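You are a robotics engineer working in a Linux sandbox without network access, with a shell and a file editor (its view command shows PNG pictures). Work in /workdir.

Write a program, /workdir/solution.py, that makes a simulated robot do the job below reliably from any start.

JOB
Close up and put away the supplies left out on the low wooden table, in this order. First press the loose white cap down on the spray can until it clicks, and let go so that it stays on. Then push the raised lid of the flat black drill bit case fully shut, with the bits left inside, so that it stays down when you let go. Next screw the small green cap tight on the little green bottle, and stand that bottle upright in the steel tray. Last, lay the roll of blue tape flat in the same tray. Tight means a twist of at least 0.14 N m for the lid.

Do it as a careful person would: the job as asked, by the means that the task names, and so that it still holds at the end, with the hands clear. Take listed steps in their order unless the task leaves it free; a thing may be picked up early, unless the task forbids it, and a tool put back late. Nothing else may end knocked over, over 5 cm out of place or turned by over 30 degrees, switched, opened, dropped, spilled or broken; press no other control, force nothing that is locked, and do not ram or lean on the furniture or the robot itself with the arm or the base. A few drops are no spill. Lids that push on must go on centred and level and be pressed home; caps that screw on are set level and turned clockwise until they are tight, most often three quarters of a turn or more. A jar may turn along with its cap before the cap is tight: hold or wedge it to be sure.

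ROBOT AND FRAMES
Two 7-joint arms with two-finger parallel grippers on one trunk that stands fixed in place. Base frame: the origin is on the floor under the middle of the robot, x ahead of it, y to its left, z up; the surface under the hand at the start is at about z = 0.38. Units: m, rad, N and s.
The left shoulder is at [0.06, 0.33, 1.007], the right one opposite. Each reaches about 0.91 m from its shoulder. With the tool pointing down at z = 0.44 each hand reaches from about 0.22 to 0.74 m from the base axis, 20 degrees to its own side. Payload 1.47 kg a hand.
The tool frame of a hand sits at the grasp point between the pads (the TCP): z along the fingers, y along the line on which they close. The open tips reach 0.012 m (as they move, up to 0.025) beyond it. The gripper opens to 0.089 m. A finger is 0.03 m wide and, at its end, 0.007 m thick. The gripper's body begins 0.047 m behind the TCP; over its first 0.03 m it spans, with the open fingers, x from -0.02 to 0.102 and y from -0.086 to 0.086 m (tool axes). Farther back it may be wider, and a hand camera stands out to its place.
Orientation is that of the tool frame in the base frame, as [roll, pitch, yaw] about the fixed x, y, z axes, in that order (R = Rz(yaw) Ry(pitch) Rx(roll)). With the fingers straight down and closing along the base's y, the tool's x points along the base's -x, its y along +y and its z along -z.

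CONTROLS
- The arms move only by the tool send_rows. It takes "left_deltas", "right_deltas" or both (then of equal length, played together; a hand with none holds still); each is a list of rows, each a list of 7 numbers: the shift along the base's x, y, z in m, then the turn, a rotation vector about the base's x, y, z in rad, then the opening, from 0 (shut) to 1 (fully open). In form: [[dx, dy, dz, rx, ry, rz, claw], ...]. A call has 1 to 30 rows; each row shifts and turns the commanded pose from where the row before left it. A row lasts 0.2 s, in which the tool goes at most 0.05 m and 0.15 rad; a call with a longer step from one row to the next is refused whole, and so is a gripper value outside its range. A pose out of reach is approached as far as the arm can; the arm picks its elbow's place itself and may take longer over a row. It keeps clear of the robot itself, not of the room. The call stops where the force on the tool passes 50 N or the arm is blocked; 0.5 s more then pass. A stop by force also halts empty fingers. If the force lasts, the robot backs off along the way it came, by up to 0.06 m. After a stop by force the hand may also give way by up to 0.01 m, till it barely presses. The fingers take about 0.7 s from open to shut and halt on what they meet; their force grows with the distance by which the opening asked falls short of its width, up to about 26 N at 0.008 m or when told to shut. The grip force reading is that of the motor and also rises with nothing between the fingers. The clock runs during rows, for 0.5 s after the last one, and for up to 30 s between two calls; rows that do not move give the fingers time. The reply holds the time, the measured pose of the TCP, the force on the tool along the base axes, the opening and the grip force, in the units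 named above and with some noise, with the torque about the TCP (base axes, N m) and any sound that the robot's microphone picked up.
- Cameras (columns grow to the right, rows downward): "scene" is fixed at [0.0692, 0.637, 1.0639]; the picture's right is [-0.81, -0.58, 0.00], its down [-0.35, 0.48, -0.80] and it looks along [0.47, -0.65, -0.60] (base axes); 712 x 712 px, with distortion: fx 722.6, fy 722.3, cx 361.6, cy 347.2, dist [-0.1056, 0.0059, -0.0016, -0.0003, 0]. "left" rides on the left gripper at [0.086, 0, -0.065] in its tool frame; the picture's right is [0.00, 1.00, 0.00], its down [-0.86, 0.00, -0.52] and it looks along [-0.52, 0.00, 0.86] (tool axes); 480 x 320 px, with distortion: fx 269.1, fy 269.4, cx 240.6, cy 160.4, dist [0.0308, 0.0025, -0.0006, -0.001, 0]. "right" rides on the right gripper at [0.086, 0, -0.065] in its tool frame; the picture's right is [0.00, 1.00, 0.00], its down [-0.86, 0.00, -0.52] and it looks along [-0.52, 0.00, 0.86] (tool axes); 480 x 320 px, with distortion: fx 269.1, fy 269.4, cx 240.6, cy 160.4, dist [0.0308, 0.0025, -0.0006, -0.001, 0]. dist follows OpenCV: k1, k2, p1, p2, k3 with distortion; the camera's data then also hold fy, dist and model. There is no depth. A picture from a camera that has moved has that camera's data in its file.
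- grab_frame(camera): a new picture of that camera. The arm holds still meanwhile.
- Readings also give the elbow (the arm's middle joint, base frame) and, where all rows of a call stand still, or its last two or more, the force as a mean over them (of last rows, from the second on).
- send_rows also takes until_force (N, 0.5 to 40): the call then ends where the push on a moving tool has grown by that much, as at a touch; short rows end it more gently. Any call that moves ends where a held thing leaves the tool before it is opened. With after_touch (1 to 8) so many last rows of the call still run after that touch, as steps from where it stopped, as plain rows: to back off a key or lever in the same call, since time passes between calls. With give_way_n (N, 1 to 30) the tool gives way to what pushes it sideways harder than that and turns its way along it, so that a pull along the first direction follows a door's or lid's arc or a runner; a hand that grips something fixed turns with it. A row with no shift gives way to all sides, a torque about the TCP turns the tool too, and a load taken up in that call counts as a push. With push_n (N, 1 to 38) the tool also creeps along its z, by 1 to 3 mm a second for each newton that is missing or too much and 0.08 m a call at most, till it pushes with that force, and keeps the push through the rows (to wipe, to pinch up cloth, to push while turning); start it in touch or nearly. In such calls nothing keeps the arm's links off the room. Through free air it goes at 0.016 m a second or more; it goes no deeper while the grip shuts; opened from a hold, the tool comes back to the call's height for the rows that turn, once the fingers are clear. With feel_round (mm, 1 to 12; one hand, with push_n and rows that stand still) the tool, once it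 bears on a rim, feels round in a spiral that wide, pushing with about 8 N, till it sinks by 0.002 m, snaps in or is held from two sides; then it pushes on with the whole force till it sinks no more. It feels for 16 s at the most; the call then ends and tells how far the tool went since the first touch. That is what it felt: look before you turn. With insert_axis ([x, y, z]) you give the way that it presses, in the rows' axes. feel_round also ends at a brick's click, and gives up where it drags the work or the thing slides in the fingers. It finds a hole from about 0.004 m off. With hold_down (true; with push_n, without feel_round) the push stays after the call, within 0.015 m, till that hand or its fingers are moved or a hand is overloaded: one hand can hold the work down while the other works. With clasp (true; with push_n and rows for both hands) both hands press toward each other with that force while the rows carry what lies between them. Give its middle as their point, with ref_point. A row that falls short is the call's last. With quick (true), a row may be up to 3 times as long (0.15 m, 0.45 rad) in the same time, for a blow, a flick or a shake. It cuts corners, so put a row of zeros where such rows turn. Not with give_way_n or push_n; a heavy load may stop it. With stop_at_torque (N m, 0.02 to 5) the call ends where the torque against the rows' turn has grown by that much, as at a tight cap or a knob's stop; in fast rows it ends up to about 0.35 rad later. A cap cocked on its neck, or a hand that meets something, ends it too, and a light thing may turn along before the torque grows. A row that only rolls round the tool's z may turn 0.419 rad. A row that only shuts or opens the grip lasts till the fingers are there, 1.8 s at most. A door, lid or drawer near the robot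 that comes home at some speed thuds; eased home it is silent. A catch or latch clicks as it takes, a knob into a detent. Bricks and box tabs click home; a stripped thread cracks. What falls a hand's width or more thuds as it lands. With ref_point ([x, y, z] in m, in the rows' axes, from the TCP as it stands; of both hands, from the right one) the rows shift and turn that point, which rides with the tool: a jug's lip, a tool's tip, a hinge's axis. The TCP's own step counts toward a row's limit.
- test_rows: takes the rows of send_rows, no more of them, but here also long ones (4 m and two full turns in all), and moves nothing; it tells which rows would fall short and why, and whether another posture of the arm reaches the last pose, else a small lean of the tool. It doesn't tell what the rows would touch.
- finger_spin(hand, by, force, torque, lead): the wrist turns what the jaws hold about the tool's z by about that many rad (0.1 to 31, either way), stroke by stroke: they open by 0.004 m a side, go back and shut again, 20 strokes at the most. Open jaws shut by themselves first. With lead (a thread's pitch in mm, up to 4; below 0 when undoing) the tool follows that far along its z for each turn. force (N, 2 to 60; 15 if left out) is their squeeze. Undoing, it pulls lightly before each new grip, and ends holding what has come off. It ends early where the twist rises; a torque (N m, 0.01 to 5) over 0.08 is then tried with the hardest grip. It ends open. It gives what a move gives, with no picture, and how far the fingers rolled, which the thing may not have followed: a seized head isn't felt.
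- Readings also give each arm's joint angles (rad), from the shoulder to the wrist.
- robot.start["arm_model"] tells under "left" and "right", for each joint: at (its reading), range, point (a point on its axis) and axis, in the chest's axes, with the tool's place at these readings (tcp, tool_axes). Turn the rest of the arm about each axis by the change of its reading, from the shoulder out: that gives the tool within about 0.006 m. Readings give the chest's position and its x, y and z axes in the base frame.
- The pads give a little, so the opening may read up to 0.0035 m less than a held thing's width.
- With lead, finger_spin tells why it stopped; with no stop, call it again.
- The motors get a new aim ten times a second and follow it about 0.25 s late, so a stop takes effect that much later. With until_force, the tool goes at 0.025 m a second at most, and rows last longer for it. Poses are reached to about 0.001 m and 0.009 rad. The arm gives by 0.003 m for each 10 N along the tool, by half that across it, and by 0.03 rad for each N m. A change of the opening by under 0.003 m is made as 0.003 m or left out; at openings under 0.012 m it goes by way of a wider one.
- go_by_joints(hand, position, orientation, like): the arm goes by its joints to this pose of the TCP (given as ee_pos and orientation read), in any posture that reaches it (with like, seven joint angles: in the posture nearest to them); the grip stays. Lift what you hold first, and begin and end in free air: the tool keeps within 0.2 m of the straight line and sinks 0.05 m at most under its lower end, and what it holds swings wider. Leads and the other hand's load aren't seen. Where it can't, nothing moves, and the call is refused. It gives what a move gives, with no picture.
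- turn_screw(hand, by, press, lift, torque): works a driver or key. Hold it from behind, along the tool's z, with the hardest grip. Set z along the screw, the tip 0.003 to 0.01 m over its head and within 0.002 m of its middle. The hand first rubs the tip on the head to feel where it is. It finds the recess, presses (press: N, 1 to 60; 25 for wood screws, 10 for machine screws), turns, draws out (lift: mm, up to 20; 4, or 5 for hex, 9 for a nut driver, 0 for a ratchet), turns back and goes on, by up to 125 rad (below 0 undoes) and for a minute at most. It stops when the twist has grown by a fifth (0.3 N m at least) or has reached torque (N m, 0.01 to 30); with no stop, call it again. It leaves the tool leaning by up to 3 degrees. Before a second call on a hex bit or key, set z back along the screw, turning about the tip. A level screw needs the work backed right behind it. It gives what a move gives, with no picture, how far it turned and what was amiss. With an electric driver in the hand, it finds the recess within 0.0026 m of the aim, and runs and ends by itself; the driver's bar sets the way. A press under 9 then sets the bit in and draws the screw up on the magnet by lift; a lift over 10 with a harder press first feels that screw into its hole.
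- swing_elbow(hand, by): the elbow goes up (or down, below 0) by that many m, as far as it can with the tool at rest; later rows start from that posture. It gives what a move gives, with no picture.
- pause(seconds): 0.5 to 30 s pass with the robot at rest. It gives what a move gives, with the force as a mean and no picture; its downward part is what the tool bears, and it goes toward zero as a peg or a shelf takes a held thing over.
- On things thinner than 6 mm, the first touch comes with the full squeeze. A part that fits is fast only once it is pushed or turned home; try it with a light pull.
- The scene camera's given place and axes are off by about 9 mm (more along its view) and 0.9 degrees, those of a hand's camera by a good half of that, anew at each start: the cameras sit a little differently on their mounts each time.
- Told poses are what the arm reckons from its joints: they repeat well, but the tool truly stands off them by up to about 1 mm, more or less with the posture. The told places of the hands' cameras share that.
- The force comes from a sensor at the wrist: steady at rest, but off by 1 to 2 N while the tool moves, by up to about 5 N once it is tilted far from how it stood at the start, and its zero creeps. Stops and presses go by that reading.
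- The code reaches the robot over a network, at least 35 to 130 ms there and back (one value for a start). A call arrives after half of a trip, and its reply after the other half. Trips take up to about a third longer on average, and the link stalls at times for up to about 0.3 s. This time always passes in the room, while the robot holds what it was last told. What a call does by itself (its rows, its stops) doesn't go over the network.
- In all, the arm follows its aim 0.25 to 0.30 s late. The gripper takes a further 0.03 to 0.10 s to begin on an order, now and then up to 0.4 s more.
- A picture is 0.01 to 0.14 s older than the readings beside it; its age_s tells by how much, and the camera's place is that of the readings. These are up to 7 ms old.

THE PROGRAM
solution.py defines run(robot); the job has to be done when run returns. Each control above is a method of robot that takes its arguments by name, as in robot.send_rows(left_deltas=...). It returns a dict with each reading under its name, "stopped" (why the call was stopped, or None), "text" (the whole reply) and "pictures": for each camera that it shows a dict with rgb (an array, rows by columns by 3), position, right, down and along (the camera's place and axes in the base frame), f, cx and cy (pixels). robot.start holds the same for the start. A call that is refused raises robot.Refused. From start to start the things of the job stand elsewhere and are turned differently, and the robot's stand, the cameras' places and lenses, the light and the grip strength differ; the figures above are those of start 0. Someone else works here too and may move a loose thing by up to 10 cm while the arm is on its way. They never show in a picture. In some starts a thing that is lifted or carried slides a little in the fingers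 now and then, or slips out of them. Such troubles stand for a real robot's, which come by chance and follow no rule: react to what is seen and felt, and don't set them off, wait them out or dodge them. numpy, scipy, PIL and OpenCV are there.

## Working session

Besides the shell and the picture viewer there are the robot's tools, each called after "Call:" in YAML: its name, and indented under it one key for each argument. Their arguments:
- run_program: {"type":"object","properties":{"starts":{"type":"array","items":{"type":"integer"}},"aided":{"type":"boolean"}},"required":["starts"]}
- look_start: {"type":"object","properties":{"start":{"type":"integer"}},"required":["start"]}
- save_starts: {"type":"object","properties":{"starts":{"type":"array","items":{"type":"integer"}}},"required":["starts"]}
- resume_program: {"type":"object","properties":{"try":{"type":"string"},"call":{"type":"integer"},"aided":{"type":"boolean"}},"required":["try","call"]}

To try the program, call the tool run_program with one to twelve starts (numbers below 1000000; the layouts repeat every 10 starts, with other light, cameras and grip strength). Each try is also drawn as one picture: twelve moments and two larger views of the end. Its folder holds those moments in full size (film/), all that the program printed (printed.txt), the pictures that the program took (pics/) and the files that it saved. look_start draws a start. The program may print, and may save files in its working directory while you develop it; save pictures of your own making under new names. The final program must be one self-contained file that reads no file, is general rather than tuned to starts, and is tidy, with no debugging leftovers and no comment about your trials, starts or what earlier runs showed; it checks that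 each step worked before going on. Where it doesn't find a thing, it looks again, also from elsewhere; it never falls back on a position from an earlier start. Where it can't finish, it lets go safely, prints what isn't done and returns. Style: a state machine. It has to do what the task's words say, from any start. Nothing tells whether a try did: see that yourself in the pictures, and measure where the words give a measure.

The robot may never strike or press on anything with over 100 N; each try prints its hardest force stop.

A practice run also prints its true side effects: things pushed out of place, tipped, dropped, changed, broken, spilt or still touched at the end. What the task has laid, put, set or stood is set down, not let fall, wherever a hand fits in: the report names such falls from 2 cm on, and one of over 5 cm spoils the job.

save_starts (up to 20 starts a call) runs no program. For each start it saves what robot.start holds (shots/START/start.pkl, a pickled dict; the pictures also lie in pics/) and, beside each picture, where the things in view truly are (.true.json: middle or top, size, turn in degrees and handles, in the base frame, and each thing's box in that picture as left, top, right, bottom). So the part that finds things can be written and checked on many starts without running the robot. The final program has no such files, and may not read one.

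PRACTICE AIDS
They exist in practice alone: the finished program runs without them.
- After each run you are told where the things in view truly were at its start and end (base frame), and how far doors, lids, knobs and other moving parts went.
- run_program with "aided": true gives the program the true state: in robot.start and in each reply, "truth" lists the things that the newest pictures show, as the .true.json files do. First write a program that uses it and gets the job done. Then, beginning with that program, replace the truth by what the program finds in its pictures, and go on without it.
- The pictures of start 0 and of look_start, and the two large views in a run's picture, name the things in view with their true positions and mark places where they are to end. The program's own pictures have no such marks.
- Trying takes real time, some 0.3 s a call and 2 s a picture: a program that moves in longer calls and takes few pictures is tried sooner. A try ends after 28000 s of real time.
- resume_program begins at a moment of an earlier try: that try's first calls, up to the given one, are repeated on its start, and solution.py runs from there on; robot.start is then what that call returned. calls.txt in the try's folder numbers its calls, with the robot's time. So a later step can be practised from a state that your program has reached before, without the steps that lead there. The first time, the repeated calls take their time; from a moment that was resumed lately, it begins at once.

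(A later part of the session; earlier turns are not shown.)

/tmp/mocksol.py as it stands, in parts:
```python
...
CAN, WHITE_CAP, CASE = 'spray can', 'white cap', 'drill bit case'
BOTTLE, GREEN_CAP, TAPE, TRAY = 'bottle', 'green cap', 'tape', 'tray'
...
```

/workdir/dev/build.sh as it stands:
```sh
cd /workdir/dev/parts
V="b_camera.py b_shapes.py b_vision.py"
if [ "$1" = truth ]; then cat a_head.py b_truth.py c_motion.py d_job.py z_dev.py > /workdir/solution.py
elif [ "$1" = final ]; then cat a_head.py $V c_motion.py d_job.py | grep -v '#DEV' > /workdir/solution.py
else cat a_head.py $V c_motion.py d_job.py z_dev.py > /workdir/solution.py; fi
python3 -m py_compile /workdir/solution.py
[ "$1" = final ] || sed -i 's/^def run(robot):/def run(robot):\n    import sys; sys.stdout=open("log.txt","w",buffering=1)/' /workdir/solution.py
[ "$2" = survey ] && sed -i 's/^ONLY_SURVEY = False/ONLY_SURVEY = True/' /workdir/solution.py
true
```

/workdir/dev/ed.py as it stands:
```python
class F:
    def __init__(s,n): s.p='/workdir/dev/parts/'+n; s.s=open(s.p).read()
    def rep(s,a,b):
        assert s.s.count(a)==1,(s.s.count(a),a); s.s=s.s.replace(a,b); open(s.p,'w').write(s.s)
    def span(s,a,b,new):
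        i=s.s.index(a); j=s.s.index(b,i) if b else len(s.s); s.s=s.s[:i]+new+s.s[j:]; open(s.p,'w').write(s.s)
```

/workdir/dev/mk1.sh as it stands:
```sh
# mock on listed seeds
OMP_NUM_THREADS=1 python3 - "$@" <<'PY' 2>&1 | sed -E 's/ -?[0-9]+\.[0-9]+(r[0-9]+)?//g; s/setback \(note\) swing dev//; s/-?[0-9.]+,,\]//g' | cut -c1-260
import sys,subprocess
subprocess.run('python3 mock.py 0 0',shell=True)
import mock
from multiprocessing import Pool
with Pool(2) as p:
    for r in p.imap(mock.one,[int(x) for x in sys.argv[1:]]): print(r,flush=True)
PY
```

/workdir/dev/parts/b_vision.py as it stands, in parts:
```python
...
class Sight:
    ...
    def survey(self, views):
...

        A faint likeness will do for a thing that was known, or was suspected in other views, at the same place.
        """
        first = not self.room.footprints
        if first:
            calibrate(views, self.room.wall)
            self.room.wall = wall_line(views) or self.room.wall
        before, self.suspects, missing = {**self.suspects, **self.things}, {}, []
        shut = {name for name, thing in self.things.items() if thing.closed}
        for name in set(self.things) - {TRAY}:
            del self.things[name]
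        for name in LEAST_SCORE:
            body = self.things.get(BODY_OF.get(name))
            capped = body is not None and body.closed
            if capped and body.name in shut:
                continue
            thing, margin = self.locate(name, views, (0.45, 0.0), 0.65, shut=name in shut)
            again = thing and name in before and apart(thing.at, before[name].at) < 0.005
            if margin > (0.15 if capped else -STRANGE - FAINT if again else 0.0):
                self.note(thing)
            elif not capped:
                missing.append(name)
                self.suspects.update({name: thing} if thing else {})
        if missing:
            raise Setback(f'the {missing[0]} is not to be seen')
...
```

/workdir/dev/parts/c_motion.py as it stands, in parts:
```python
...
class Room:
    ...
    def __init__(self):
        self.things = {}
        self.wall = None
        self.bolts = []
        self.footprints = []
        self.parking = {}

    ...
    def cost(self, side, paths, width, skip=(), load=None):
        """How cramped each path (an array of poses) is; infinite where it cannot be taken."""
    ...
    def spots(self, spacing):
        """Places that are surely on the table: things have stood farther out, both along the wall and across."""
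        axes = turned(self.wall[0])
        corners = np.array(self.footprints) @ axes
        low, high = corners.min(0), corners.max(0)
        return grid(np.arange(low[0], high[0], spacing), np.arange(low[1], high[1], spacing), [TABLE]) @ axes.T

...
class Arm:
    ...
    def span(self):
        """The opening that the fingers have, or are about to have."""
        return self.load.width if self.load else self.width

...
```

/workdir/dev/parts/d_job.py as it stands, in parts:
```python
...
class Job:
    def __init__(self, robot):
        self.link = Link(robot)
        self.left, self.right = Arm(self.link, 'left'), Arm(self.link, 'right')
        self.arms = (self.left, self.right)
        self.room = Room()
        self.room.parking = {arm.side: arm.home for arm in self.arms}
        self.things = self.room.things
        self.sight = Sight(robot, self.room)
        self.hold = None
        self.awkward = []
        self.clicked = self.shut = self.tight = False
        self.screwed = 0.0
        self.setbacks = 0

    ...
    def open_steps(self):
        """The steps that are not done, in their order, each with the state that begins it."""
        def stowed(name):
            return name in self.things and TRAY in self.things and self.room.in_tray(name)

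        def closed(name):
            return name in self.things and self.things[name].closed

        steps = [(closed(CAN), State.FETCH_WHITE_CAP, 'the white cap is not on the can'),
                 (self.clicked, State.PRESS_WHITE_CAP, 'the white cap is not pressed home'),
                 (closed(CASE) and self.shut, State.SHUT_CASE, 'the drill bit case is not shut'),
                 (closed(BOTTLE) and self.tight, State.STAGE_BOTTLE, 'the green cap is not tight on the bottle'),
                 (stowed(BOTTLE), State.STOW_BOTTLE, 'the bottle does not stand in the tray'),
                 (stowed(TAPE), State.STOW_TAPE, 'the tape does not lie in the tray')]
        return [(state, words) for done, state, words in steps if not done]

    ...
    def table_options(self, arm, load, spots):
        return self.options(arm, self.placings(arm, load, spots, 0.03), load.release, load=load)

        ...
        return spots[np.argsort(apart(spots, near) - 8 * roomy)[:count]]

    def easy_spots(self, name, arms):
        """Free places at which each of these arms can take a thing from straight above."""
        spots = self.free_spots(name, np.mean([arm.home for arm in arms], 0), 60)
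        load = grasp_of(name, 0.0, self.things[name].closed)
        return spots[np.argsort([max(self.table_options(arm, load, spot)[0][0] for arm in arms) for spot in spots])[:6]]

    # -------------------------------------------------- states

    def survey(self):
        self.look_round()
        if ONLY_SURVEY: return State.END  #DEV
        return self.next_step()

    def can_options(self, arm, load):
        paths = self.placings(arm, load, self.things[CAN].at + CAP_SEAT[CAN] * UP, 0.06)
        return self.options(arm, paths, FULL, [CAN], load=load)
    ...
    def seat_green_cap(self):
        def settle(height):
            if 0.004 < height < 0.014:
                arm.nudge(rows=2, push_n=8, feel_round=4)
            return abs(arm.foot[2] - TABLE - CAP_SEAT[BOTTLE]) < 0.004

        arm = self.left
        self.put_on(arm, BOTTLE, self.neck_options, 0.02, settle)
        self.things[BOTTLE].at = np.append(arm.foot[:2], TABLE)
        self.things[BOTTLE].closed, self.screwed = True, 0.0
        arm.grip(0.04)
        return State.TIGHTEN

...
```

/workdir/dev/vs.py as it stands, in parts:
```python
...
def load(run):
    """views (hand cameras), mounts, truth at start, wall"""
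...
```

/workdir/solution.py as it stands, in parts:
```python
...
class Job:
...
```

```bash
cd /workdir/dev; python3 - <<'E'
from ed import F
import re
f=F('b_vision.py')
f.rep('''        shut = {name for name, thing in self.things.items() if thing.closed}
''','')
f.rep("if capped and body.name in shut:","if capped and self.room.felt_shut[body.name]:")
f.rep("0.65, shut=name in shut)","0.65, shut=self.room.felt_shut[name])")
f=F('c_motion.py')
f.rep("""        self.things = {}
        self.wall = None
""","""        self.things = {}
        self.felt_shut = collections.defaultdict(bool)
        self.wall = None
""")
f=F('d_job.py')
f.rep("        self.clicked = self.shut = self.tight = False\n","")
f.rep("        self.things = self.room.things\n","        self.things, self.felt_shut = self.room.things, self.room.felt_shut\n")
f.rep("self.things[BOTTLE].closed, self.screwed = True, 0.0","self.things[BOTTLE].closed, self.felt_shut[BOTTLE], self.screwed = True, False, 0.0")
s=f.s.replace('self.clicked','self.felt_shut[CAN]').replace('self.tight ','self.felt_shut[BOTTLE] ').replace('self.tight,','self.felt_shut[BOTTLE],')
s=re.sub(r'self\.shut\b','self.felt_shut[CASE]',s); open(f.p,'w').write(s)
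E
grep -n "felt_shut" parts/*.py | cut -c1-170; sh build.sh vision; sh mk1.sh 3 8 2>&1 | grep case=
```

```text
parts/b_vision.py:156:            if capped and self.room.felt_shut[body.name]:
parts/b_vision.py:158:            thing, margin = self.locate(name, views, (0.45, 0.0), 0.65, shut=self.room.felt_shut[name])
parts/c_motion.py:141:        self.felt_shut = collections.defaultdict(bool)
parts/d_job.py:70:        self.things, self.felt_shut = self.room.things, self.room.felt_shut
parts/d_job.py:97:                 (self.felt_shut[CAN], State.PRESS_WHITE_CAP, 'the white cap is not pressed home'),
parts/d_job.py:98:                 (closed(CASE) and self.felt_shut[CASE], State.SHUT_CASE, 'the drill bit case is not shut'),
parts/d_job.py:99:                 (closed(BOTTLE) and self.felt_shut[BOTTLE], State.STAGE_BOTTLE, 'the green cap is not tight on the bottle'),
parts/d_job.py:442:        self.felt_shut[CAN] = self.press(arm, 17.0, 0.014)
parts/d_job.py:447:            self.felt_shut[CAN] = False
parts/d_job.py:475:            self.felt_shut[CAN] = snapped or arm.pose[2] - path[-1, 2] < 0.0015
parts/d_job.py:478:        if not self.felt_shut[CAN]:
parts/d_job.py:512:        self.felt_shut[CASE] = touched and -0.004 < arm.pose[2] - shut[2] < 0.002
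parts/d_job.py:515:        if not (self.sight.find(CASE, [self.sight.look(arm)]) and self.things[CASE].closed and self.felt_shut[CASE]):
parts/d_job.py:638:        self.things[BOTTLE].closed, self.felt_shut[BOTTLE], self.screwed = True, False, 0.0
parts/d_job.py:669:        self.felt_shut[BOTTLE] = True
3 case=[51, 11] DONE t=320 scoot=149@129 arms=68 calls=189 cpu=16  
8 case=[51, -19] DONE t=303 scoot=60@182 arms=36 calls=188 cpu=11  
```

```bash
cd /workdir/dev; cat > parts/z_cock.py <<'E'


_seat = Job.seat_green_cap
def seat(self):
    if not hasattr(self, 'cocked'):
        self.cocked = True
        delta = DELTAS[int(self.link.robot.start['pictures']['scene']['rgb'].sum()) % len(DELTAS)]
        print('  COCK', delta); self.left.load.level += delta
    return _seat(self)
Job.seat_green_cap = seat
DELTAS = [0.12, -0.2, 0.28]
E
sh build.sh vision; cat parts/z_cock.py >> ../solution.py
```

```text
(no output)
```

Call:
run_program:
  starts: [180,181,188,185]
  aided: true

```text
start 180: the program ran to its end; ended at 686 s after 456 calls; force stops 0; side effects: none; picture: runs/048_start180/film.png
truly, at the start (base frame, m): spray can middle [0.383, -0.396, 0.469], turned 67.0 degrees; drill bit case lid middle [0.545, 0.01, 0.428], turned to 100.0 degrees (shut 0.0, open 120.0); empty oil bottle middle [0.7, 0.169, 0.444], turned -156.0 degrees; bolt dish top [0.311, 0.009, 0.384], turned -5.0 degrees; insulating tape middle [0.409, 0.137, 0.389], turned -175.0 degrees; lid middle [0.28, -0.17, 0.406], turned -90.0 degrees; lid middle [0.57, 0.25, 0.388], turned -90.0 degrees; job sheet middle [0.556, 0.135, 0.381], its own corners [[0.511, 0.214, 0.38], [0.466, 0.119, 0.381], [0.6, 0.057, 0.38], [0.645, 0.152, 0.38]], 100% lying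 open; drill bit case middle [0.51, 0.01, 0.39], turned -90.0 degrees; drill bit middle [0.524, 0.01, 0.387], turned -90.0 degrees; drill bit middle [0.51, 0.015, 0.387], turned -90.0 degrees; drill bit middle [0.496, 0.02, 0.387], turned -90.0 degrees; parts tray middle [0.311, 0.009, 0.392], turned -5.0 degrees; box bolt middle [0.274, 0.051, 0.39], turned 31.0 degrees; seat lock hook middle [0.35, 0.64, 0.724], slid to -0.0 (shut 0.0, open 0.012)
truly, at the end (base frame, m): spray can middle [0.383, -0.396, 0.469], turned 67.0 degrees; drill bit case lid middle [0.511, 0.009, 0.403], turned to -0.0 degrees (shut 0.0, open 120.0); empty oil bottle middle [0.266, 0.002, 0.448], turned -167.0 degrees; bolt dish top [0.311, 0.009, 0.384], turned -5.0 degrees; insulating tape middle [0.337, 0.0, 0.393], turned -149.0 degrees; lid middle [0.383, -0.396, 0.553], turned -98.0 degrees; seat lock hook middle [0.35, 0.64, 0.724], slid to -0.0 (shut 0.0, open 0.012); lid middle [0.266, 0.002, 0.508], turned 178.0 degrees
truly, parts that move: drill bit case lid turns from 0 (shut) to 120 (open) degrees: 100 at the start, -0 to 100 on the way, -0 at the end; seat lock hook slides from 0 (shut) to 12 (open) mm: -0 at the start, -0 to -0 on the way, -0 at the end

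start 181: the program ran to its end; ended at 402 s after 311 calls; force stops 0; side effects: none; picture: runs/048_start181/film.png
truly, at the start (base frame, m): spray can middle [0.518, -0.203, 0.469], turned -45.0 degrees; drill bit case lid middle [0.545, 0.01, 0.428], turned to 100.0 degrees (shut 0.0, open 120.0); empty oil bottle middle [0.678, -0.028, 0.444], turned 129.0 degrees; bolt dish top [0.311, -0.003, 0.384], turned 83.0 degrees; insulating tape middle [0.43, 0.12, 0.389], turned -90.0 degrees; lid middle [0.28, -0.17, 0.406], turned -90.0 degrees; drill bit case middle [0.51, 0.01, 0.39], turned -90.0 degrees; job sheet middle [0.556, 0.136, 0.381], its own corners [[0.511, 0.214, 0.38], [0.466, 0.119, 0.381], [0.6, 0.057, 0.38], [0.645, 0.152, 0.38]], 100% lying open; drill bit middle [0.524, 0.01, 0.387], turned -90.0 degrees; drill bit middle [0.51, 0.015, 0.387], turned -90.0 degrees; parts tray middle [0.311, -0.003, 0.392], turned 83.0 degrees; lid middle [0.57, 0.25, 0.388], turned -90.0 degrees; drill bit middle [0.496, 0.02, 0.387], turned -90.0 degrees; box bolt middle [0.265, -0.038, 0.39], turned 48.0 degrees; box bolt middle [0.271, 0.011, 0.39], turned 48.0 degrees
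truly, at the end (base frame, m): spray can middle [0.518, -0.202, 0.469], turned -45.0 degrees; drill bit case lid middle [0.511, 0.008, 0.403], turned to -0.0 degrees (shut 0.0, open 120.0); empty oil bottle middle [0.315, -0.048, 0.448], turned 130.0 degrees; bolt dish top [0.311, -0.003, 0.384], turned 83.0 degrees; insulating tape middle [0.315, 0.027, 0.393], turned 166.0 degrees; lid middle [0.518, -0.202, 0.553], turned 13.0 degrees; seat lock hook middle [0.35, 0.64, 0.724], slid to -0.0 (shut 0.0, open 0.012); lid middle [0.315, -0.048, 0.508], turned -136.0 degrees; fuel cap middle [0.35, 0.788, 0.714], turned -90.0 degrees
truly, parts that move: drill bit case lid turns from 0 (shut) to 120 (open) degrees: 100 at the start, -0 to 100 on the way, -0 at the end; seat lock hook slides from 0 (shut) to 12 (open) mm: -0 at the start, -0 to -0 on the way, -0 at the end

start 188: the program ran to its end; ended at 436 s after 325 calls; force stops 0; side effects: none; picture: runs/048_start188/film.png
truly, at the start (base frame, m): spray can middle [0.598, -0.285, 0.469], turned -28.0 degrees; drill bit case lid middle [0.545, -0.19, 0.428], turned to 100.0 degrees (shut 0.0, open 120.0); empty oil bottle middle [0.726, -0.116, 0.444], turned 1.0 degrees; bolt dish top [0.361, -0.234, 0.384], turned 147.0 degrees; insulating tape middle [0.395, -0.079, 0.389], turned -21.0 degrees; lid middle [0.57, 0.05, 0.388], turned -90.0 degrees; job sheet middle [0.556, -0.064, 0.381], its own corners [[0.511, 0.014, 0.38], [0.466, -0.081, 0.381], [0.6, -0.143, 0.38], [0.645, -0.048, 0.38]], 100% lying open; drill bit middle [0.496, -0.18, 0.387], turned -90.0 degrees; drill bit middle [0.51, -0.185, 0.387], turned -90.0 degrees; drill bit middle [0.524, -0.19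, 0.387], turned -90.0 degrees; drill bit case middle [0.51, -0.19, 0.39], turned -90.0 degrees; lid middle [0.28, -0.37, 0.406], turned -90.0 degrees; box bolt middle [0.372, -0.291, 0.39], turned 112.0 degrees; parts tray middle [0.361, -0.234, 0.392], turned 147.0 degrees; box bolt middle [0.331, -0.263, 0.39], turned 112.0 degrees
truly, at the end (base frame, m): spray can middle [0.596, -0.283, 0.469], turned -28.0 degrees; drill bit case lid middle [0.51, -0.19, 0.403], turned to -0.0 degrees (shut 0.0, open 120.0); empty oil bottle middle [0.402, -0.25, 0.448], turned 8.0 degrees; bolt dish top [0.361, -0.234, 0.384], turned 147.0 degrees; insulating tape middle [0.333, -0.218, 0.393], turned -107.0 degrees; seat lock hook middle [0.35, 0.44, 0.724], slid to -0.0 (shut 0.0, open 0.012); lid middle [0.402, -0.25, 0.508], turned 94.0 degrees; lid middle [0.596, -0.283, 0.553], turned 39.0 degrees; box bolt middle [0.372, -0.291, 0.39], turned 112.0 degrees; box bolt middle [0.331, -0.263, 0.39], turned 112.0 degrees; parts tray middle [0.361, -0.234, 0.392], turned 147.0 degrees
truly, parts that move: drill bit case lid turns from 0 (shut) to 120 (open) degrees: 100 at the start, -0 to 100 on the way, -0 at the end; seat lock hook slides from 0 (shut) to 12 (open) mm: -0 at the start, -0 to -0 on the way, -0 at the end

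start 185: the program ran to its end; ended at 671 s after 460 calls; force stops 0; side effects: none; picture: runs/048_start185/film.png
truly, at the start (base frame, m): spray can middle [0.597, -0.023, 0.469], turned -78.0 degrees; drill bit case lid middle [0.545, 0.06, 0.428], turned to 100.0 degrees (shut 0.0, open 120.0); empty oil bottle middle [0.656, 0.16, 0.444], turned 107.0 degrees; bolt dish top [0.356, 0.036, 0.384], turned 92.0 degrees; insulating tape middle [0.43, 0.17, 0.389], turned -90.0 degrees; lid middle [0.57, 0.3, 0.388], turned -90.0 degrees; job sheet middle [0.556, 0.186, 0.381], its own corners [[0.511, 0.264, 0.38], [0.466, 0.169, 0.381], [0.6, 0.107, 0.38], [0.645, 0.202, 0.38]], 100% lying open; lid middle [0.28, -0.12, 0.406], turned -90.0 degrees; drill bit middle [0.496, 0.07, 0.387], turned -90.0 degrees; box bolt middle [0.314, 0.044, 0.39], turned 57.0 degrees; parts tray middle [0.356, 0.036, 0.392], turned 92.0 degrees; drill bit middle [0.51, 0.065, 0.387], turned -90.0 degrees; drill bit case middle [0.51, 0.06, 0.39], turned -90.0 degrees; box bolt middle [0.317, -0.006, 0.39], turned 57.0 degrees; drill bit middle [0.524, 0.06, 0.387], turned -90.0 degrees
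truly, at the end (base frame, m): spray can middle [0.597, -0.023, 0.469], turned -78.0 degrees; drill bit case lid middle [0.511, 0.058, 0.403], turned to -0.0 degrees (shut 0.0, open 120.0); empty oil bottle middle [0.366, -0.008, 0.448], turned -13.0 degrees; bolt dish top [0.356, 0.036, 0.384], turned 92.0 degrees; insulating tape middle [0.359, 0.059, 0.393], turned 39.0 degrees; lid middle [0.366, -0.008, 0.508], turned -86.0 degrees; lid middle [0.597, -0.023, 0.553], turned -4.0 degrees
truly, parts that move: drill bit case lid turns from 0 (shut) to 120 (open) degrees: 100 at the start, -0 to 100 on the way, -0 at the end
```

```bash
cd /workdir/dev; for d in /workdir/runs/048_start*; do echo == $d; sed -n '/COCK/,$p' $d/log.txt | grep  "COCK\|setback\|not done\|is done\|truth green\|lowered\|screwed\|felt\|feel" | cut -c1-60,180-330 | head -22; done
```

```text
== /workdir/runs/048_start180
  COCK -0.2
    truth green cap [0.467, -0.117, 0.527] tilt 11
    lowered True height -6.3
    truth green cap [0.467, -0.118, 0.557] tilt 0
    truth green cap [0.47, -0.115, 0.532] tilt 12
    lowered True height 9.3
    truth green cap [0.463, -0.119, 0.55] tilt 0
    truth green cap [0.465, -0.116, 0.527] tilt 11
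    lowered True height 9.5
  setback: the green cap does not come down on the bottle
    lowered True height -0.1
    truth green cap [0.472, 0.26, 0.388] tilt 0
    truth green cap [0.388, 0.349, 0.76] tilt 0
    lowered True height 9.7
    screwed 0.80 twist 0.01 holder -0.03
    screwed 1.60 twist 0.04 holder -0.08
    screwed 2.40 twist 0.01 holder -0.09
    screwed 3.20 twist 0.04 holder -0.08
    screwed 3.99 twist 0.01 holder -0.06
    screwed 4.57 twist 0.23 holder -0.26
    truth green cap [0.266, 0.003, 0.546] tilt 0
    lowered True height 1.4
== /workdir/runs/048_start181
  COCK 0.12
    truth green cap [0.575, 0.045, 0.524] tilt 7
    lowered True height 12.7
    screwed 0.80 twist 0.01 holder 0.10
    screwed 1.60 twist 0.04 holder 0.17
    screwed 2.40 twist 0.01 holder 0.08
    screwed 3.19 twist 0.01 holder 0.13
    screwed 4.00 twist 0.02 holder 0.14
    screwed 4.58 twist 0.22 holder -0.11
    truth green cap [0.575, 0.044, 0.504] tilt 0
    truth green cap [0.314, -0.049, 0.546] tilt 1
    lowered True height 0.0
    lowered True height -0.6
the job is done
== /workdir/runs/048_start185
  COCK 0.12
    truth green cap [0.459, -0.114, 0.525] tilt 7
    lowered True height 12.7
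    truth green cap [0.458, -0.115, 0.552] tilt 1
    truth green cap [0.46, -0.114, 0.524] tilt 6
    lowered True height 12.4
    truth green cap [0.455, -0.114, 0.553] tilt 1
    truth green cap [0.46, -0.115, 0.524] tilt 6
    lowered True height 12.3
  setback: the green cap does not come down on the bottle
    lowered True height -0.3
    truth green cap [0.512, 0.3, 0.388] tilt 0
    truth green cap [0.392, 0.401, 0.761] tilt 0
    lowered True height 0.0
    screwed 0.80 twist 0.02 holder 0.00
    screwed 1.60 twist 0.00 holder 0.02
    screwed 2.40 twist 0.01 holder -0.05
    screwed 3.19 twist 0.02 holder 0.00
    screwed 3.99 twist 0.02 holder -0.01
    screwed 4.57 twist 0.23 holder -0.24
    truth green cap [0.366, -0.006, 0.548] tilt 1
    lowered True height -1.0
== /workdir/runs/048_start188
  COCK 0.28
    truth green cap [0.467, -0.08, 0.529] tilt 16
    lowered True height 2.2
    truth green cap [0.465, -0.08, 0.511] tilt 23
    screwed 0.80 twist 0.00 holder -0.02
    screwed 1.60 twist 0.00 holder -0.02
    screwed 2.40 twist 0.00 holder -0.03
    screwed 3.20 twist 0.03 holder -0.06
    screwed 3.99 twist 0.02 holder -0.03
    screwed 4.79 twist 0.02 holder -0.03
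    screwed 5.59 twist 0.02 holder -0.04
    screwed 6.39 twist 0.01 holder 0.01
    screwed 6.97 twist 0.23 holder -0.22
    truth green cap [0.463, -0.083, 0.504] tilt 0
    truth green cap [0.402, -0.25, 0.548] tilt 0
    lowered True height -0.6
    lowered True height -0.4
the job is done
```

```bash
cd /workdir/runs; ls -d */ | wc -l; for f in */log.txt; do grep -H -B1 "slipped\|left the tool" $f | grep -v "^--" | sed -E 's/ q \[[^]]*\]//; s/F \[[^]]*\] Tz [-0-9.]+//' | cut -c1-190; done | head -60
```

```text
225
021_start20/log.txt-    l 78.8 [0.6971, 0.1687, 0.5111] yaw 0.00 tilt 0.30  o 0.0265
021_start20/log.txt:    l 80.0 [0.6959, 0.169, 0.5353] yaw 0.00 tilt 0.30  o 0.0 stopped in row 2 (left hand): the held thing left the tool; the commanded pose is now the measured one
021_start20/log.txt:  setback: the bottle slipped from the fingers
024_start30/log.txt-    l 162.1 [0.7017, 0.1691, 0.5144] yaw 0.00 tilt 0.15  o 0.024
024_start30/log.txt:    l 163.5 [0.6994, 0.1697, 0.5358] yaw -0.00 tilt 0.15  o 0.0 stopped in row 2 (left hand): the held thing left the tool; the commanded pose is now the measured one
024_start30/log.txt:  setback: the bottle slipped from the fingers
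024_start33/log.txt-    try tray right cost 10.49 [ 0.4267 -0.1222  0.4276 -4.8     0.45  ]
024_start33/log.txt:    r 327.1 [0.4279, 0.2163, 0.4396] yaw 0.89 tilt 0.46  o 0.0 stopped in row 1 (right hand): the held thing left the tool; the commanded pose is now the measured one
024_start33/log.txt:  setback: the tape slipped from the fingers
036_start77/log.txt-    try left cost 12.60 [0.3805 0.1187 0.4097 4.05   0.    ]
036_start77/log.txt:    l 365.1 [0.4296, 0.219, 0.4604] yaw 1.80 tilt 0.00  o 0.0144 stopped in row 2 (left hand): the held thing left the tool; the commanded pose is now the measured one
036_start77/log.txt:  setback: the tape slipped from the fingers
038_start96/log.txt-    HELD bottle 0.72 [ 0.  -0.5  0. ] lean -0.00 true [ 0.8 -0.7 -0. ] tilt 1
038_start96/log.txt:    l 162.3 [0.6817, 0.0797, 0.5446] yaw 0.00 tilt 0.15  o 0.0 stopped in row 2 (left hand): the held thing left the tool; the commanded pose is now the measured one
038_start96/log.txt:  setback: the bottle slipped from the fingers
038_start96/log.txt-    HELD tape 0.76 [0.2 0.8 0. ] lean -0.01 true [-1.3 -0.8 -0.5] tilt 0
038_start96/log.txt:    l 456.8 [0.418, 0.0043, 0.43] yaw -3.14 tilt 0.01  o 0.0 stopped in row 2 (left hand): the held thing left the tool; the commanded pose is now the measured one
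038_start96/log.txt:  setback: the tape slipped from the fingers
042_start116/log.txt-    try left cost 8.61 [ 0.2907 -0.0558  0.4089  1.05    0.    ]
042_start116/log.txt:    l 339.6 [0.4189, 0.0047, 0.5444] yaw -3.13 tilt 0.00  o 0.0 stopped in row 5 (left hand): the held thing left the tool; the commanded pose is now the measured one
042_start116/log.txt:  setback: the tape slipped from the fingers
046_start143/log.txt-    HELD tape 0.73 [0.2 0.1 0. ] lean -0.00 true [-0.3  0.9  0.5] tilt 0
046_start143/log.txt:    l 185.8 [0.4298, 0.221, 0.429] yaw 1.79 tilt 0.01  o 0.0269 stopped in row 2 (left hand): the held thing left the tool; the commanded pose is now the measured one
046_start143/log.txt:  MIX failed tape the tape slipped from the fingers
047_start167/log.txt-    l 146.5 [0.4251, 0.0773, 0.4142] yaw 1.42 tilt 0.01  o 0.0061
047_start167/log.txt:    l 148.0 [0.4253, 0.0767, 0.5127] yaw 1.42 tilt 0.00  o 0.0 stopped in row 3 (left hand): the held thing left the tool; the commanded pose is now the measured one
047_start167/log.txt:  MIX failed tray the left arm did not get through: stopped in row 3 (left hand): the held thing left the tool; the commanded pose is now the measured one
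047_start167/log.txt-    HELD tape unseen true [ -0.2   4.7 -28.1] tilt 2
047_start167/log.txt:    l 171.7 [0.3997, 0.2094, 0.4334] yaw 1.80 tilt 0.00  o 0.0 stopped in row 1 (left hand): the held thing left the tool; the commanded pose is now the measured one
047_start167/log.txt:  MIX failed tape the tape slipped from the fingers
047_start171/log.txt-    HELD tape 0.77 [ 1.2 -0.2  0. ] lean 0.00 true [0.8 0.5 0.5] tilt 0
047_start171/log.txt:    r 577.5 [0.4134, 0.0621, 0.4295] yaw -0.15 tilt 0.01  o 0.0252 stopped in row 2 (right hand): the held thing left the tool; the commanded pose is now the measured on
047_start171/log.txt:  setback: the tape slipped from the fingers
```

```bash
cd /workdir/dev; sh build.sh vision; sh mk1.sh 1048 1125 1126 2>&1 | grep case=; for s in 1048 1125 1126; do echo == $s; grep -v "^    [lr] \|grasp \|look\|SEE\|take up\|BYJ" /tmp/mock$s.txt | cut -c1-150 | sed -n '8,50p' | grep -v "try .* 0.74 " | head -28; done
```

```text
1048 case=[56, -24] FAIL t=204 scoot=21@100 arms=9000 calls=122 cpu=6  setback (note) unwind green cap | setback: no clear way to the green cap | setback (note) unwind green cap | setback: no clear way to the green cap | if self.setbacks>1: raise Refused('too 
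1125 case=[56, -24] FAIL t=207 scoot=20@100 arms=9000 calls=125 cpu=6  setback (note) unwind green cap | setback: no clear way to the green cap | setback (note) unwind green cap | setback: no clear way to the green cap | if self.setbacks>1: raise Refused('too 
1126 case=[61, -24] FAIL t=152 scoot=106@117 arms=9000 calls=88 cpu=5  setback (note) unwind green cap | setback (note) relay green cap | setback (note) unwind green cap | setback: no clear way to the green cap | setback (note) unwind green cap | setback (note
== 1048
fetch white cap
    try right cost 1.39 [ 0.3291 -0.4194  0.418  -2.7     0.15  ]
    in hand white cap change [ 0.0002  0.0002 -0.    ] tilt 0
    in hand white cap change [ 0.0002  0.0002 -0.    ] tilt 0
fit white cap
    try right cost 0.51 [ 0.5629 -0.4311  0.565  -1.05    0.15  ]
    truth white cap [np.float64(0.5630555182866077), np.float64(-0.430757828856822), np.float64(0.6124999683351634)] tilt 0
    in hand white cap change [ 0.0002  0.0003 -0.    ] tilt 0
    in hand white cap change [ 0.0002  0.0002 -0.    ] tilt 0
    lowered True height 0.0
shut case
    try right cost 0.46 [ 0.5582 -0.2396  0.4298  0.      0.    ]
stage bottle
    try left cost 3.10 [ 0.6147  0.0022  0.4111 -0.45    0.3   ]
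    in hand green cap change [-0.0007 -0.0002  0.0002] tilt 0
    in hand green cap change [-0.0007 -0.0002  0.0002] tilt 0
    try left cost 0.57 [ 0.561  -0.0222  0.4111 -0.45    0.3   ]
    truth green cap [np.float64(0.5663302426952772), np.float64(-0.025027230739927093), np.float64(0.418010181943684)] tilt 0
    in hand green cap change [-0.0007 -0.0002  0.0002] tilt 0
    lowered True height -0.0
    hold [ 0.5111 -0.1082  0.38    0.007   0.96  ] cost 2.20 rank 2 [ 0.2  0.6  0.4  2.4 -2.3  0.7 -0.4]
    hold [ 0.5278 -0.1192  0.38   -0.0266  0.96  ] cost 2.26 rank 4 [ 0.5  0.6  0.1  2.3 -2.3  0.6 -0.3]
    hold [ 0.5111 -0.1082  0.38    0.082   0.96  ] cost 2.26 rank 5 [ 0.2  0.6  0.4  2.4 -2.5  0.7 -0.4]
    try right cost 2.86 [ 0.7456 -0.2064  0.5197 -0.15    0.3   ]
    in hand bottle change [-0.0008 -0.0001  0.0002] tilt 0
    in hand bottle change [-0.0008 -0.0001  0.0002] tilt 0
    try right cost 0.97 [ 0.5058 -0.1074  0.5198 -0.15    0.3   ]
    truth bottle [np.float64(0.5118209322987365), np.float64(-0.10836358197625387), np.float64(0.4740907150896019)] tilt 0
== 1125
fetch white cap
    try right cost 1.14 [ 0.3291 -0.4194  0.418  -2.4     0.15  ]
    in hand white cap change [ 0.0001  0.0003 -0.    ] tilt 0
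    in hand white cap change [ 0.0001  0.0003 -0.    ] tilt 0
fit white cap
    try right cost 0.53 [ 0.6219 -0.3569  0.565  -1.05    0.15  ]
    truth white cap [np.float64(0.6221521048188715), np.float64(-0.3566622669532206), np.float64(0.6124999738205302)] tilt 0
    in hand white cap change [ 0.      0.0003 -0.    ] tilt 0
    in hand white cap change [ 0.0001  0.0003 -0.    ] tilt 0
    lowered True height 0.0
shut case
    try right cost 1.44 [ 0.5546 -0.2391  0.4317 -0.15    0.15  ]
stage bottle
    try left cost 3.15 [ 0.6147  0.0022  0.4111 -0.45    0.3   ]
    in hand green cap change [-0.0007 -0.0002  0.0002] tilt 0
    in hand green cap change [-0.0007 -0.0002  0.0002] tilt 0
    try left cost 0.63 [ 0.5802 -0.0109  0.4111 -0.45    0.3   ]
    truth green cap [np.float64(0.5855297356238165), np.float64(-0.013684134054132227), np.float64(0.41801018496812686)] tilt 0
    in hand green cap change [-0.0006 -0.0002  0.0002] tilt 0
    lowered True height -0.0
    hold [ 0.5303 -0.0969  0.38    0.0852  0.96  ] cost 2.20 rank 2 [ 0.2  0.6  0.4  2.3 -2.4  0.7 -0.4]
    hold [ 0.547  -0.1078  0.38   -0.022   0.96  ] cost 2.23 rank 4 [ 0.2  0.7  0.4  2.3 -2.3  0.7 -0.5]
    hold [ 0.5303 -0.0969  0.38    0.1602  0.96  ] cost 2.25 rank 5 [ 0.4  0.6  0.1  2.3 -2.6  0.6 -0.3]
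    try right cost 1.22 [ 0.6927 -0.2138  0.5185 -0.9     0.    ]
    in hand bottle change [-0.0006  0.0004  0.    ] tilt 0
    in hand bottle change [-0.0006  0.0004  0.    ] tilt 0
    try right cost 0.57 [ 0.5302 -0.0969  0.5183 -0.3     0.    ]
    truth bottle [np.float64(0.5309341817581391), np.float64(-0.09654709859815772), np.float64(0.4738400799141104)] tilt 0
== 1126
fetch white cap
    try right cost 1.11 [ 0.3791 -0.4194  0.418  -0.9     0.15  ]
    in hand white cap change [-0.0003  0.0002  0.    ] tilt 0
    in hand white cap change [-0.0003  0.0002  0.    ] tilt 0
fit white cap
    try right cost 0.70 [ 0.5658 -0.5636  0.565  -1.05    0.15  ]
    truth white cap [np.float64(0.5660483945794763), np.float64(-0.5637463175551588), np.float64(0.6125000135635186)] tilt 0
    in hand white cap change [-0.0003  0.0001  0.    ] tilt 0
    in hand white cap change [-0.0003  0.0001  0.0001] tilt 0
    lowered True height -0.0
shut case
    try right cost 1.61 [ 0.6011 -0.2407  0.4331  0.15    0.3   ]
stage bottle
  setback (note) unwind green cap
  setback (note) relay green cap
  setback (note) unwind green cap
  setback: no clear way to the green cap
recover
survey
stage bottle
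  setback (note) unwind green cap
  setback (note) relay green cap
  setback (note) unwind green cap
  setback: no clear way to the green cap
recover
Traceback (most recent call last):
  File "/workdir/dev/mock.py", line 141, in one
    try: S.run(m)
```

```bash
cd /workdir/dev; python3 - <<'E'
from ed import F
f=F('d_job.py')
f.rep("""        return spots[np.argsort([max(self.table_options(arm, load, spot)[0][0] for arm in arms) for spot in spots])[:6]]
""","""        cost = np.array([max(self.table_options(arm, load, spot)[0][0] for arm in arms) for spot in spots])
        print('    easy', np.sort(cost)[:8], spots[np.argsort(cost)[:3]].round(2).tolist())  #DEV
        return spots[cost <= min(cost.min() + 1.0, np.sort(cost)[:6].max())]
""")
E
sh mk1.sh 1048 1125 2>&1 | grep case=; grep easy /tmp/mock1048.txt /tmp/mock1125.txt
```

```text
1048 case=[56, -24] FAIL t=211 scoot=21@100 arms=9000 calls=126 cpu=10  setback (note) unwind green cap | setback: no clear way to the green cap | setback (note) unwind green cap | setback: no clear way to the green cap | if self.setbacks>1: raise Refused('too
1125 case=[56, -24] FAIL t=210 scoot=20@100 arms=9000 calls=127 cpu=9  setback (note) unwind green cap | setback: no clear way to the green cap | setback (note) unwind green cap | setback: no clear way to the green cap | if self.setbacks>1: raise Refused('too 
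/tmp/mock1048.txt:    easy [inf inf inf inf inf inf inf inf] [[0.53, -0.07, 0.38], [0.54, -0.06, 0.38], [0.52, -0.09, 0.38]]
/tmp/mock1048.txt:    easy [inf inf inf inf inf inf inf inf] [[0.55, -0.04, 0.38], [0.57, -0.02, 0.38], [0.58, -0.01, 0.38]]
/tmp/mock1125.txt:    easy [inf inf inf inf inf inf inf inf] [[0.54, -0.08, 0.38], [0.55, -0.06, 0.38], [0.56, -0.05, 0.38]]
/tmp/mock1125.txt:    easy [inf inf inf inf inf inf inf inf] [[0.57, -0.03, 0.38], [0.58, -0.01, 0.38], [0.59, -0.04, 0.38]]
```

```bash
cd /workdir/dev; python3 - <<'E'
from ed import F
f=F('d_job.py')
f.span("        cost = np.array([max(self.table_options(arm, load, spot)[0][0] for arm in arms)","\n    # -------------------------------------------------- states","""        cost = [max(self.table_options(arm, load, spot)[0][0] for arm in arms) for spot in spots]
        return spots[np.argsort(cost)[:6]]
""")
E
sh build.sh final; python3 -m pyflakes ../solution.py 2>&1 | head -5; awk 'length>120' ../solution.py | wc -l; awk 'length>120 {print FNR": "length}' ../solution.py | awk -F': ' '$2>128' | wc -l; for f in parts/a_head.py parts/b_camera.py parts/b_shapes.py parts/b_vision.py parts/c_motion.py parts/d_job.py; do grep -v '#DEV' $f | awk 'length>120 {print}'; done
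```

```text
python3.13: No module named pyflakes
35
8
        edges = np.stack([gx * gx - gy * gy, 2 * gx * gy], -1).sum(2) / ((gx * gx + gy * gy).sum(2)[..., None] + EDGE ** 2)
        moves = np.concatenate([np.broadcast_to(self.axes.T, (len(rays), 3, 3)), np.cross(self.axes.T, rays[:, None])], 1)
        points = np.float32(grid(offsets, np.linspace(-0.6, 0.6, 61), [TABLE]) @ turned(yaw).T).reshape(len(offsets), -1, 3)
                matches.append((a, b, points[i, j], shift, np.linalg.cholesky(bend).T / (step * np.sqrt(1.05 - top[1, 1]))))
            errors = np.linalg.solve(weighed @ slopes.reshape(-1, 6 * count) + np.linalg.inv(spread), weighed @ wanted.ravel())
        for view, mount, error in zip(views, (shared @ np.linalg.solve(spread, errors)).reshape(-1, 6), errors.reshape(-1, 6)):
    return [slab(DARK, 0.0275, 0.059, 0.002, 0.0, 0.0195)] + [(hinge + swing.apply(part - hinge), DARK) for part in (tab, lid)]
                inner, outer = (sample(view.tints, pixels[:, painted] + side * (1 + blur) * normals[painted]) for side in (-1, 1))
                fits[:, painted] += weights[painted] * np.tanh(np.einsum('spc,pc->sp', inner - outer, unit(steps[painted])) / 0.4)
                likely = peaks * size ** 2 / (size ** 2 + 4 * EDGE ** 2) * np.exp(agrees - offsets[1:-1] ** 2 / (2 * blur ** 2))
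            thing = replace(thing, at=thing.at + shift, yaw=thing.yaw + turn[2], axis=Rotation.from_rotvec(turn).apply(thing.axis))
        return sum(spacing * (fit[0] - 0.35 * most[0]) for fit, most, spacing in self.fits(thing, np.zeros((1, 3)), FINE, 240))
        return places[(apart(places, middle) < reach) & (depth > 0) & (depth < TABLE_DEPTH + 0.02) & (places[:, 0] > 0.18)]
        guesses = matcher.guesses([replace(state, yaw=yaw) for state in states for yaw in yaws], places, step, 3 if was else 6)
        fits = [matcher.refined(replace(state, yaw=wrap(state.yaw + flip)), freedom) for flip in flips for state in states_of(best)]
        """Keeps where a thing is. The tray, alike either way round, keeps the nearer turn; a cap lying about is not on."""
        """Stretches along a long wall of the tray (both ends, in its frame) where small parts break up the straight edges."""
        return Thing(self.name, arm.pose[:3] + arm.axes @ self.foot, arm.pose[3], axis, closed=self.closed, squeeze=squeeze)
            found += [Block(tray.at + turned(tray.yaw) @ (a + b) / 2, (apart(a, b) / 2 + 0.007, 0.01, 0.008), tray.yaw, 0.006)
        return self.swung(np.array([-out * ahead - 0.3, 0.3, 0.5, 2.4, -0.1, 0.7, out * (pose[3] - ahead) - 3.0]), pose, 0.5)
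                 (closed(BOTTLE) and self.felt_shut[BOTTLE], State.STAGE_BOTTLE, 'the green cap is not tight on the bottle'),
        """Clear ways to a pose, two at each height, the shortest first. Loads go low; empty hands go over everything."""
        lowest = min(start[2], goal[2]) if arm.load or near else min(start[2], TRAVEL) if self.hold is not None else TRAVEL
            ways.append((sum(apart(a, b) for a, b in zip(way, way[1:])) + 3 * height + 0.03 * len(way), height, way + [goal]))
        """Chooses each arm's home, with room to turn, and its parking place: as far out as it or a thing has been, and a little more."""
        """Of the options (cost, arm, path), goes to the start of the best that its arm can follow. Returns them, or None."""
                    options += [(cost + (4.0 if trail is None else max(abs(trail[-1, 4]) - 1.0, 0.0)), arm, path) for cost, _, path in grasps]
                if -0.2 * load.width - 0.002 < width - load.width < 0.008 and self.lift(arm, replace(load, width=width)):
        """Picks a thing up for delivery. If no one grip serves for both, it is first moved to where either arm gets at it."""
            extra = 0.5 * np.abs(np.sin(yaws[:, 0] - case.yaw)) + 15 * abs(aside) + self.room.cost(arm.side, above, FULL, [CASE])
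            options += self.options(arm, np.concatenate([above, (above + sweep[:, :1]) / 2, sweep], 1), 0.0, [CASE], extra)
        cost = 4 * np.abs(apart(spot, SHOULDER['right']) - 0.54) + np.abs(yaw - bearing('right', spot) + 0.5) + 4 * (0.96 - tilt)
                if min(link_gap(screwer, holder[-1]).min(), right.gap_by_joints(trail[0], self.room)) > 0.02 + margin / 15:
        inward, across = (np.arange(4) * 0.004, np.linspace(-y, y, 5)) if name == TAPE else ([0.0], [-y / 2, 0.0, y / 2])
        cost = min(self.tray_options(arm, grasp_of(TAPE, 0.0), points, np.zeros(len(points)))[0][0] for arm in self.arms)
```

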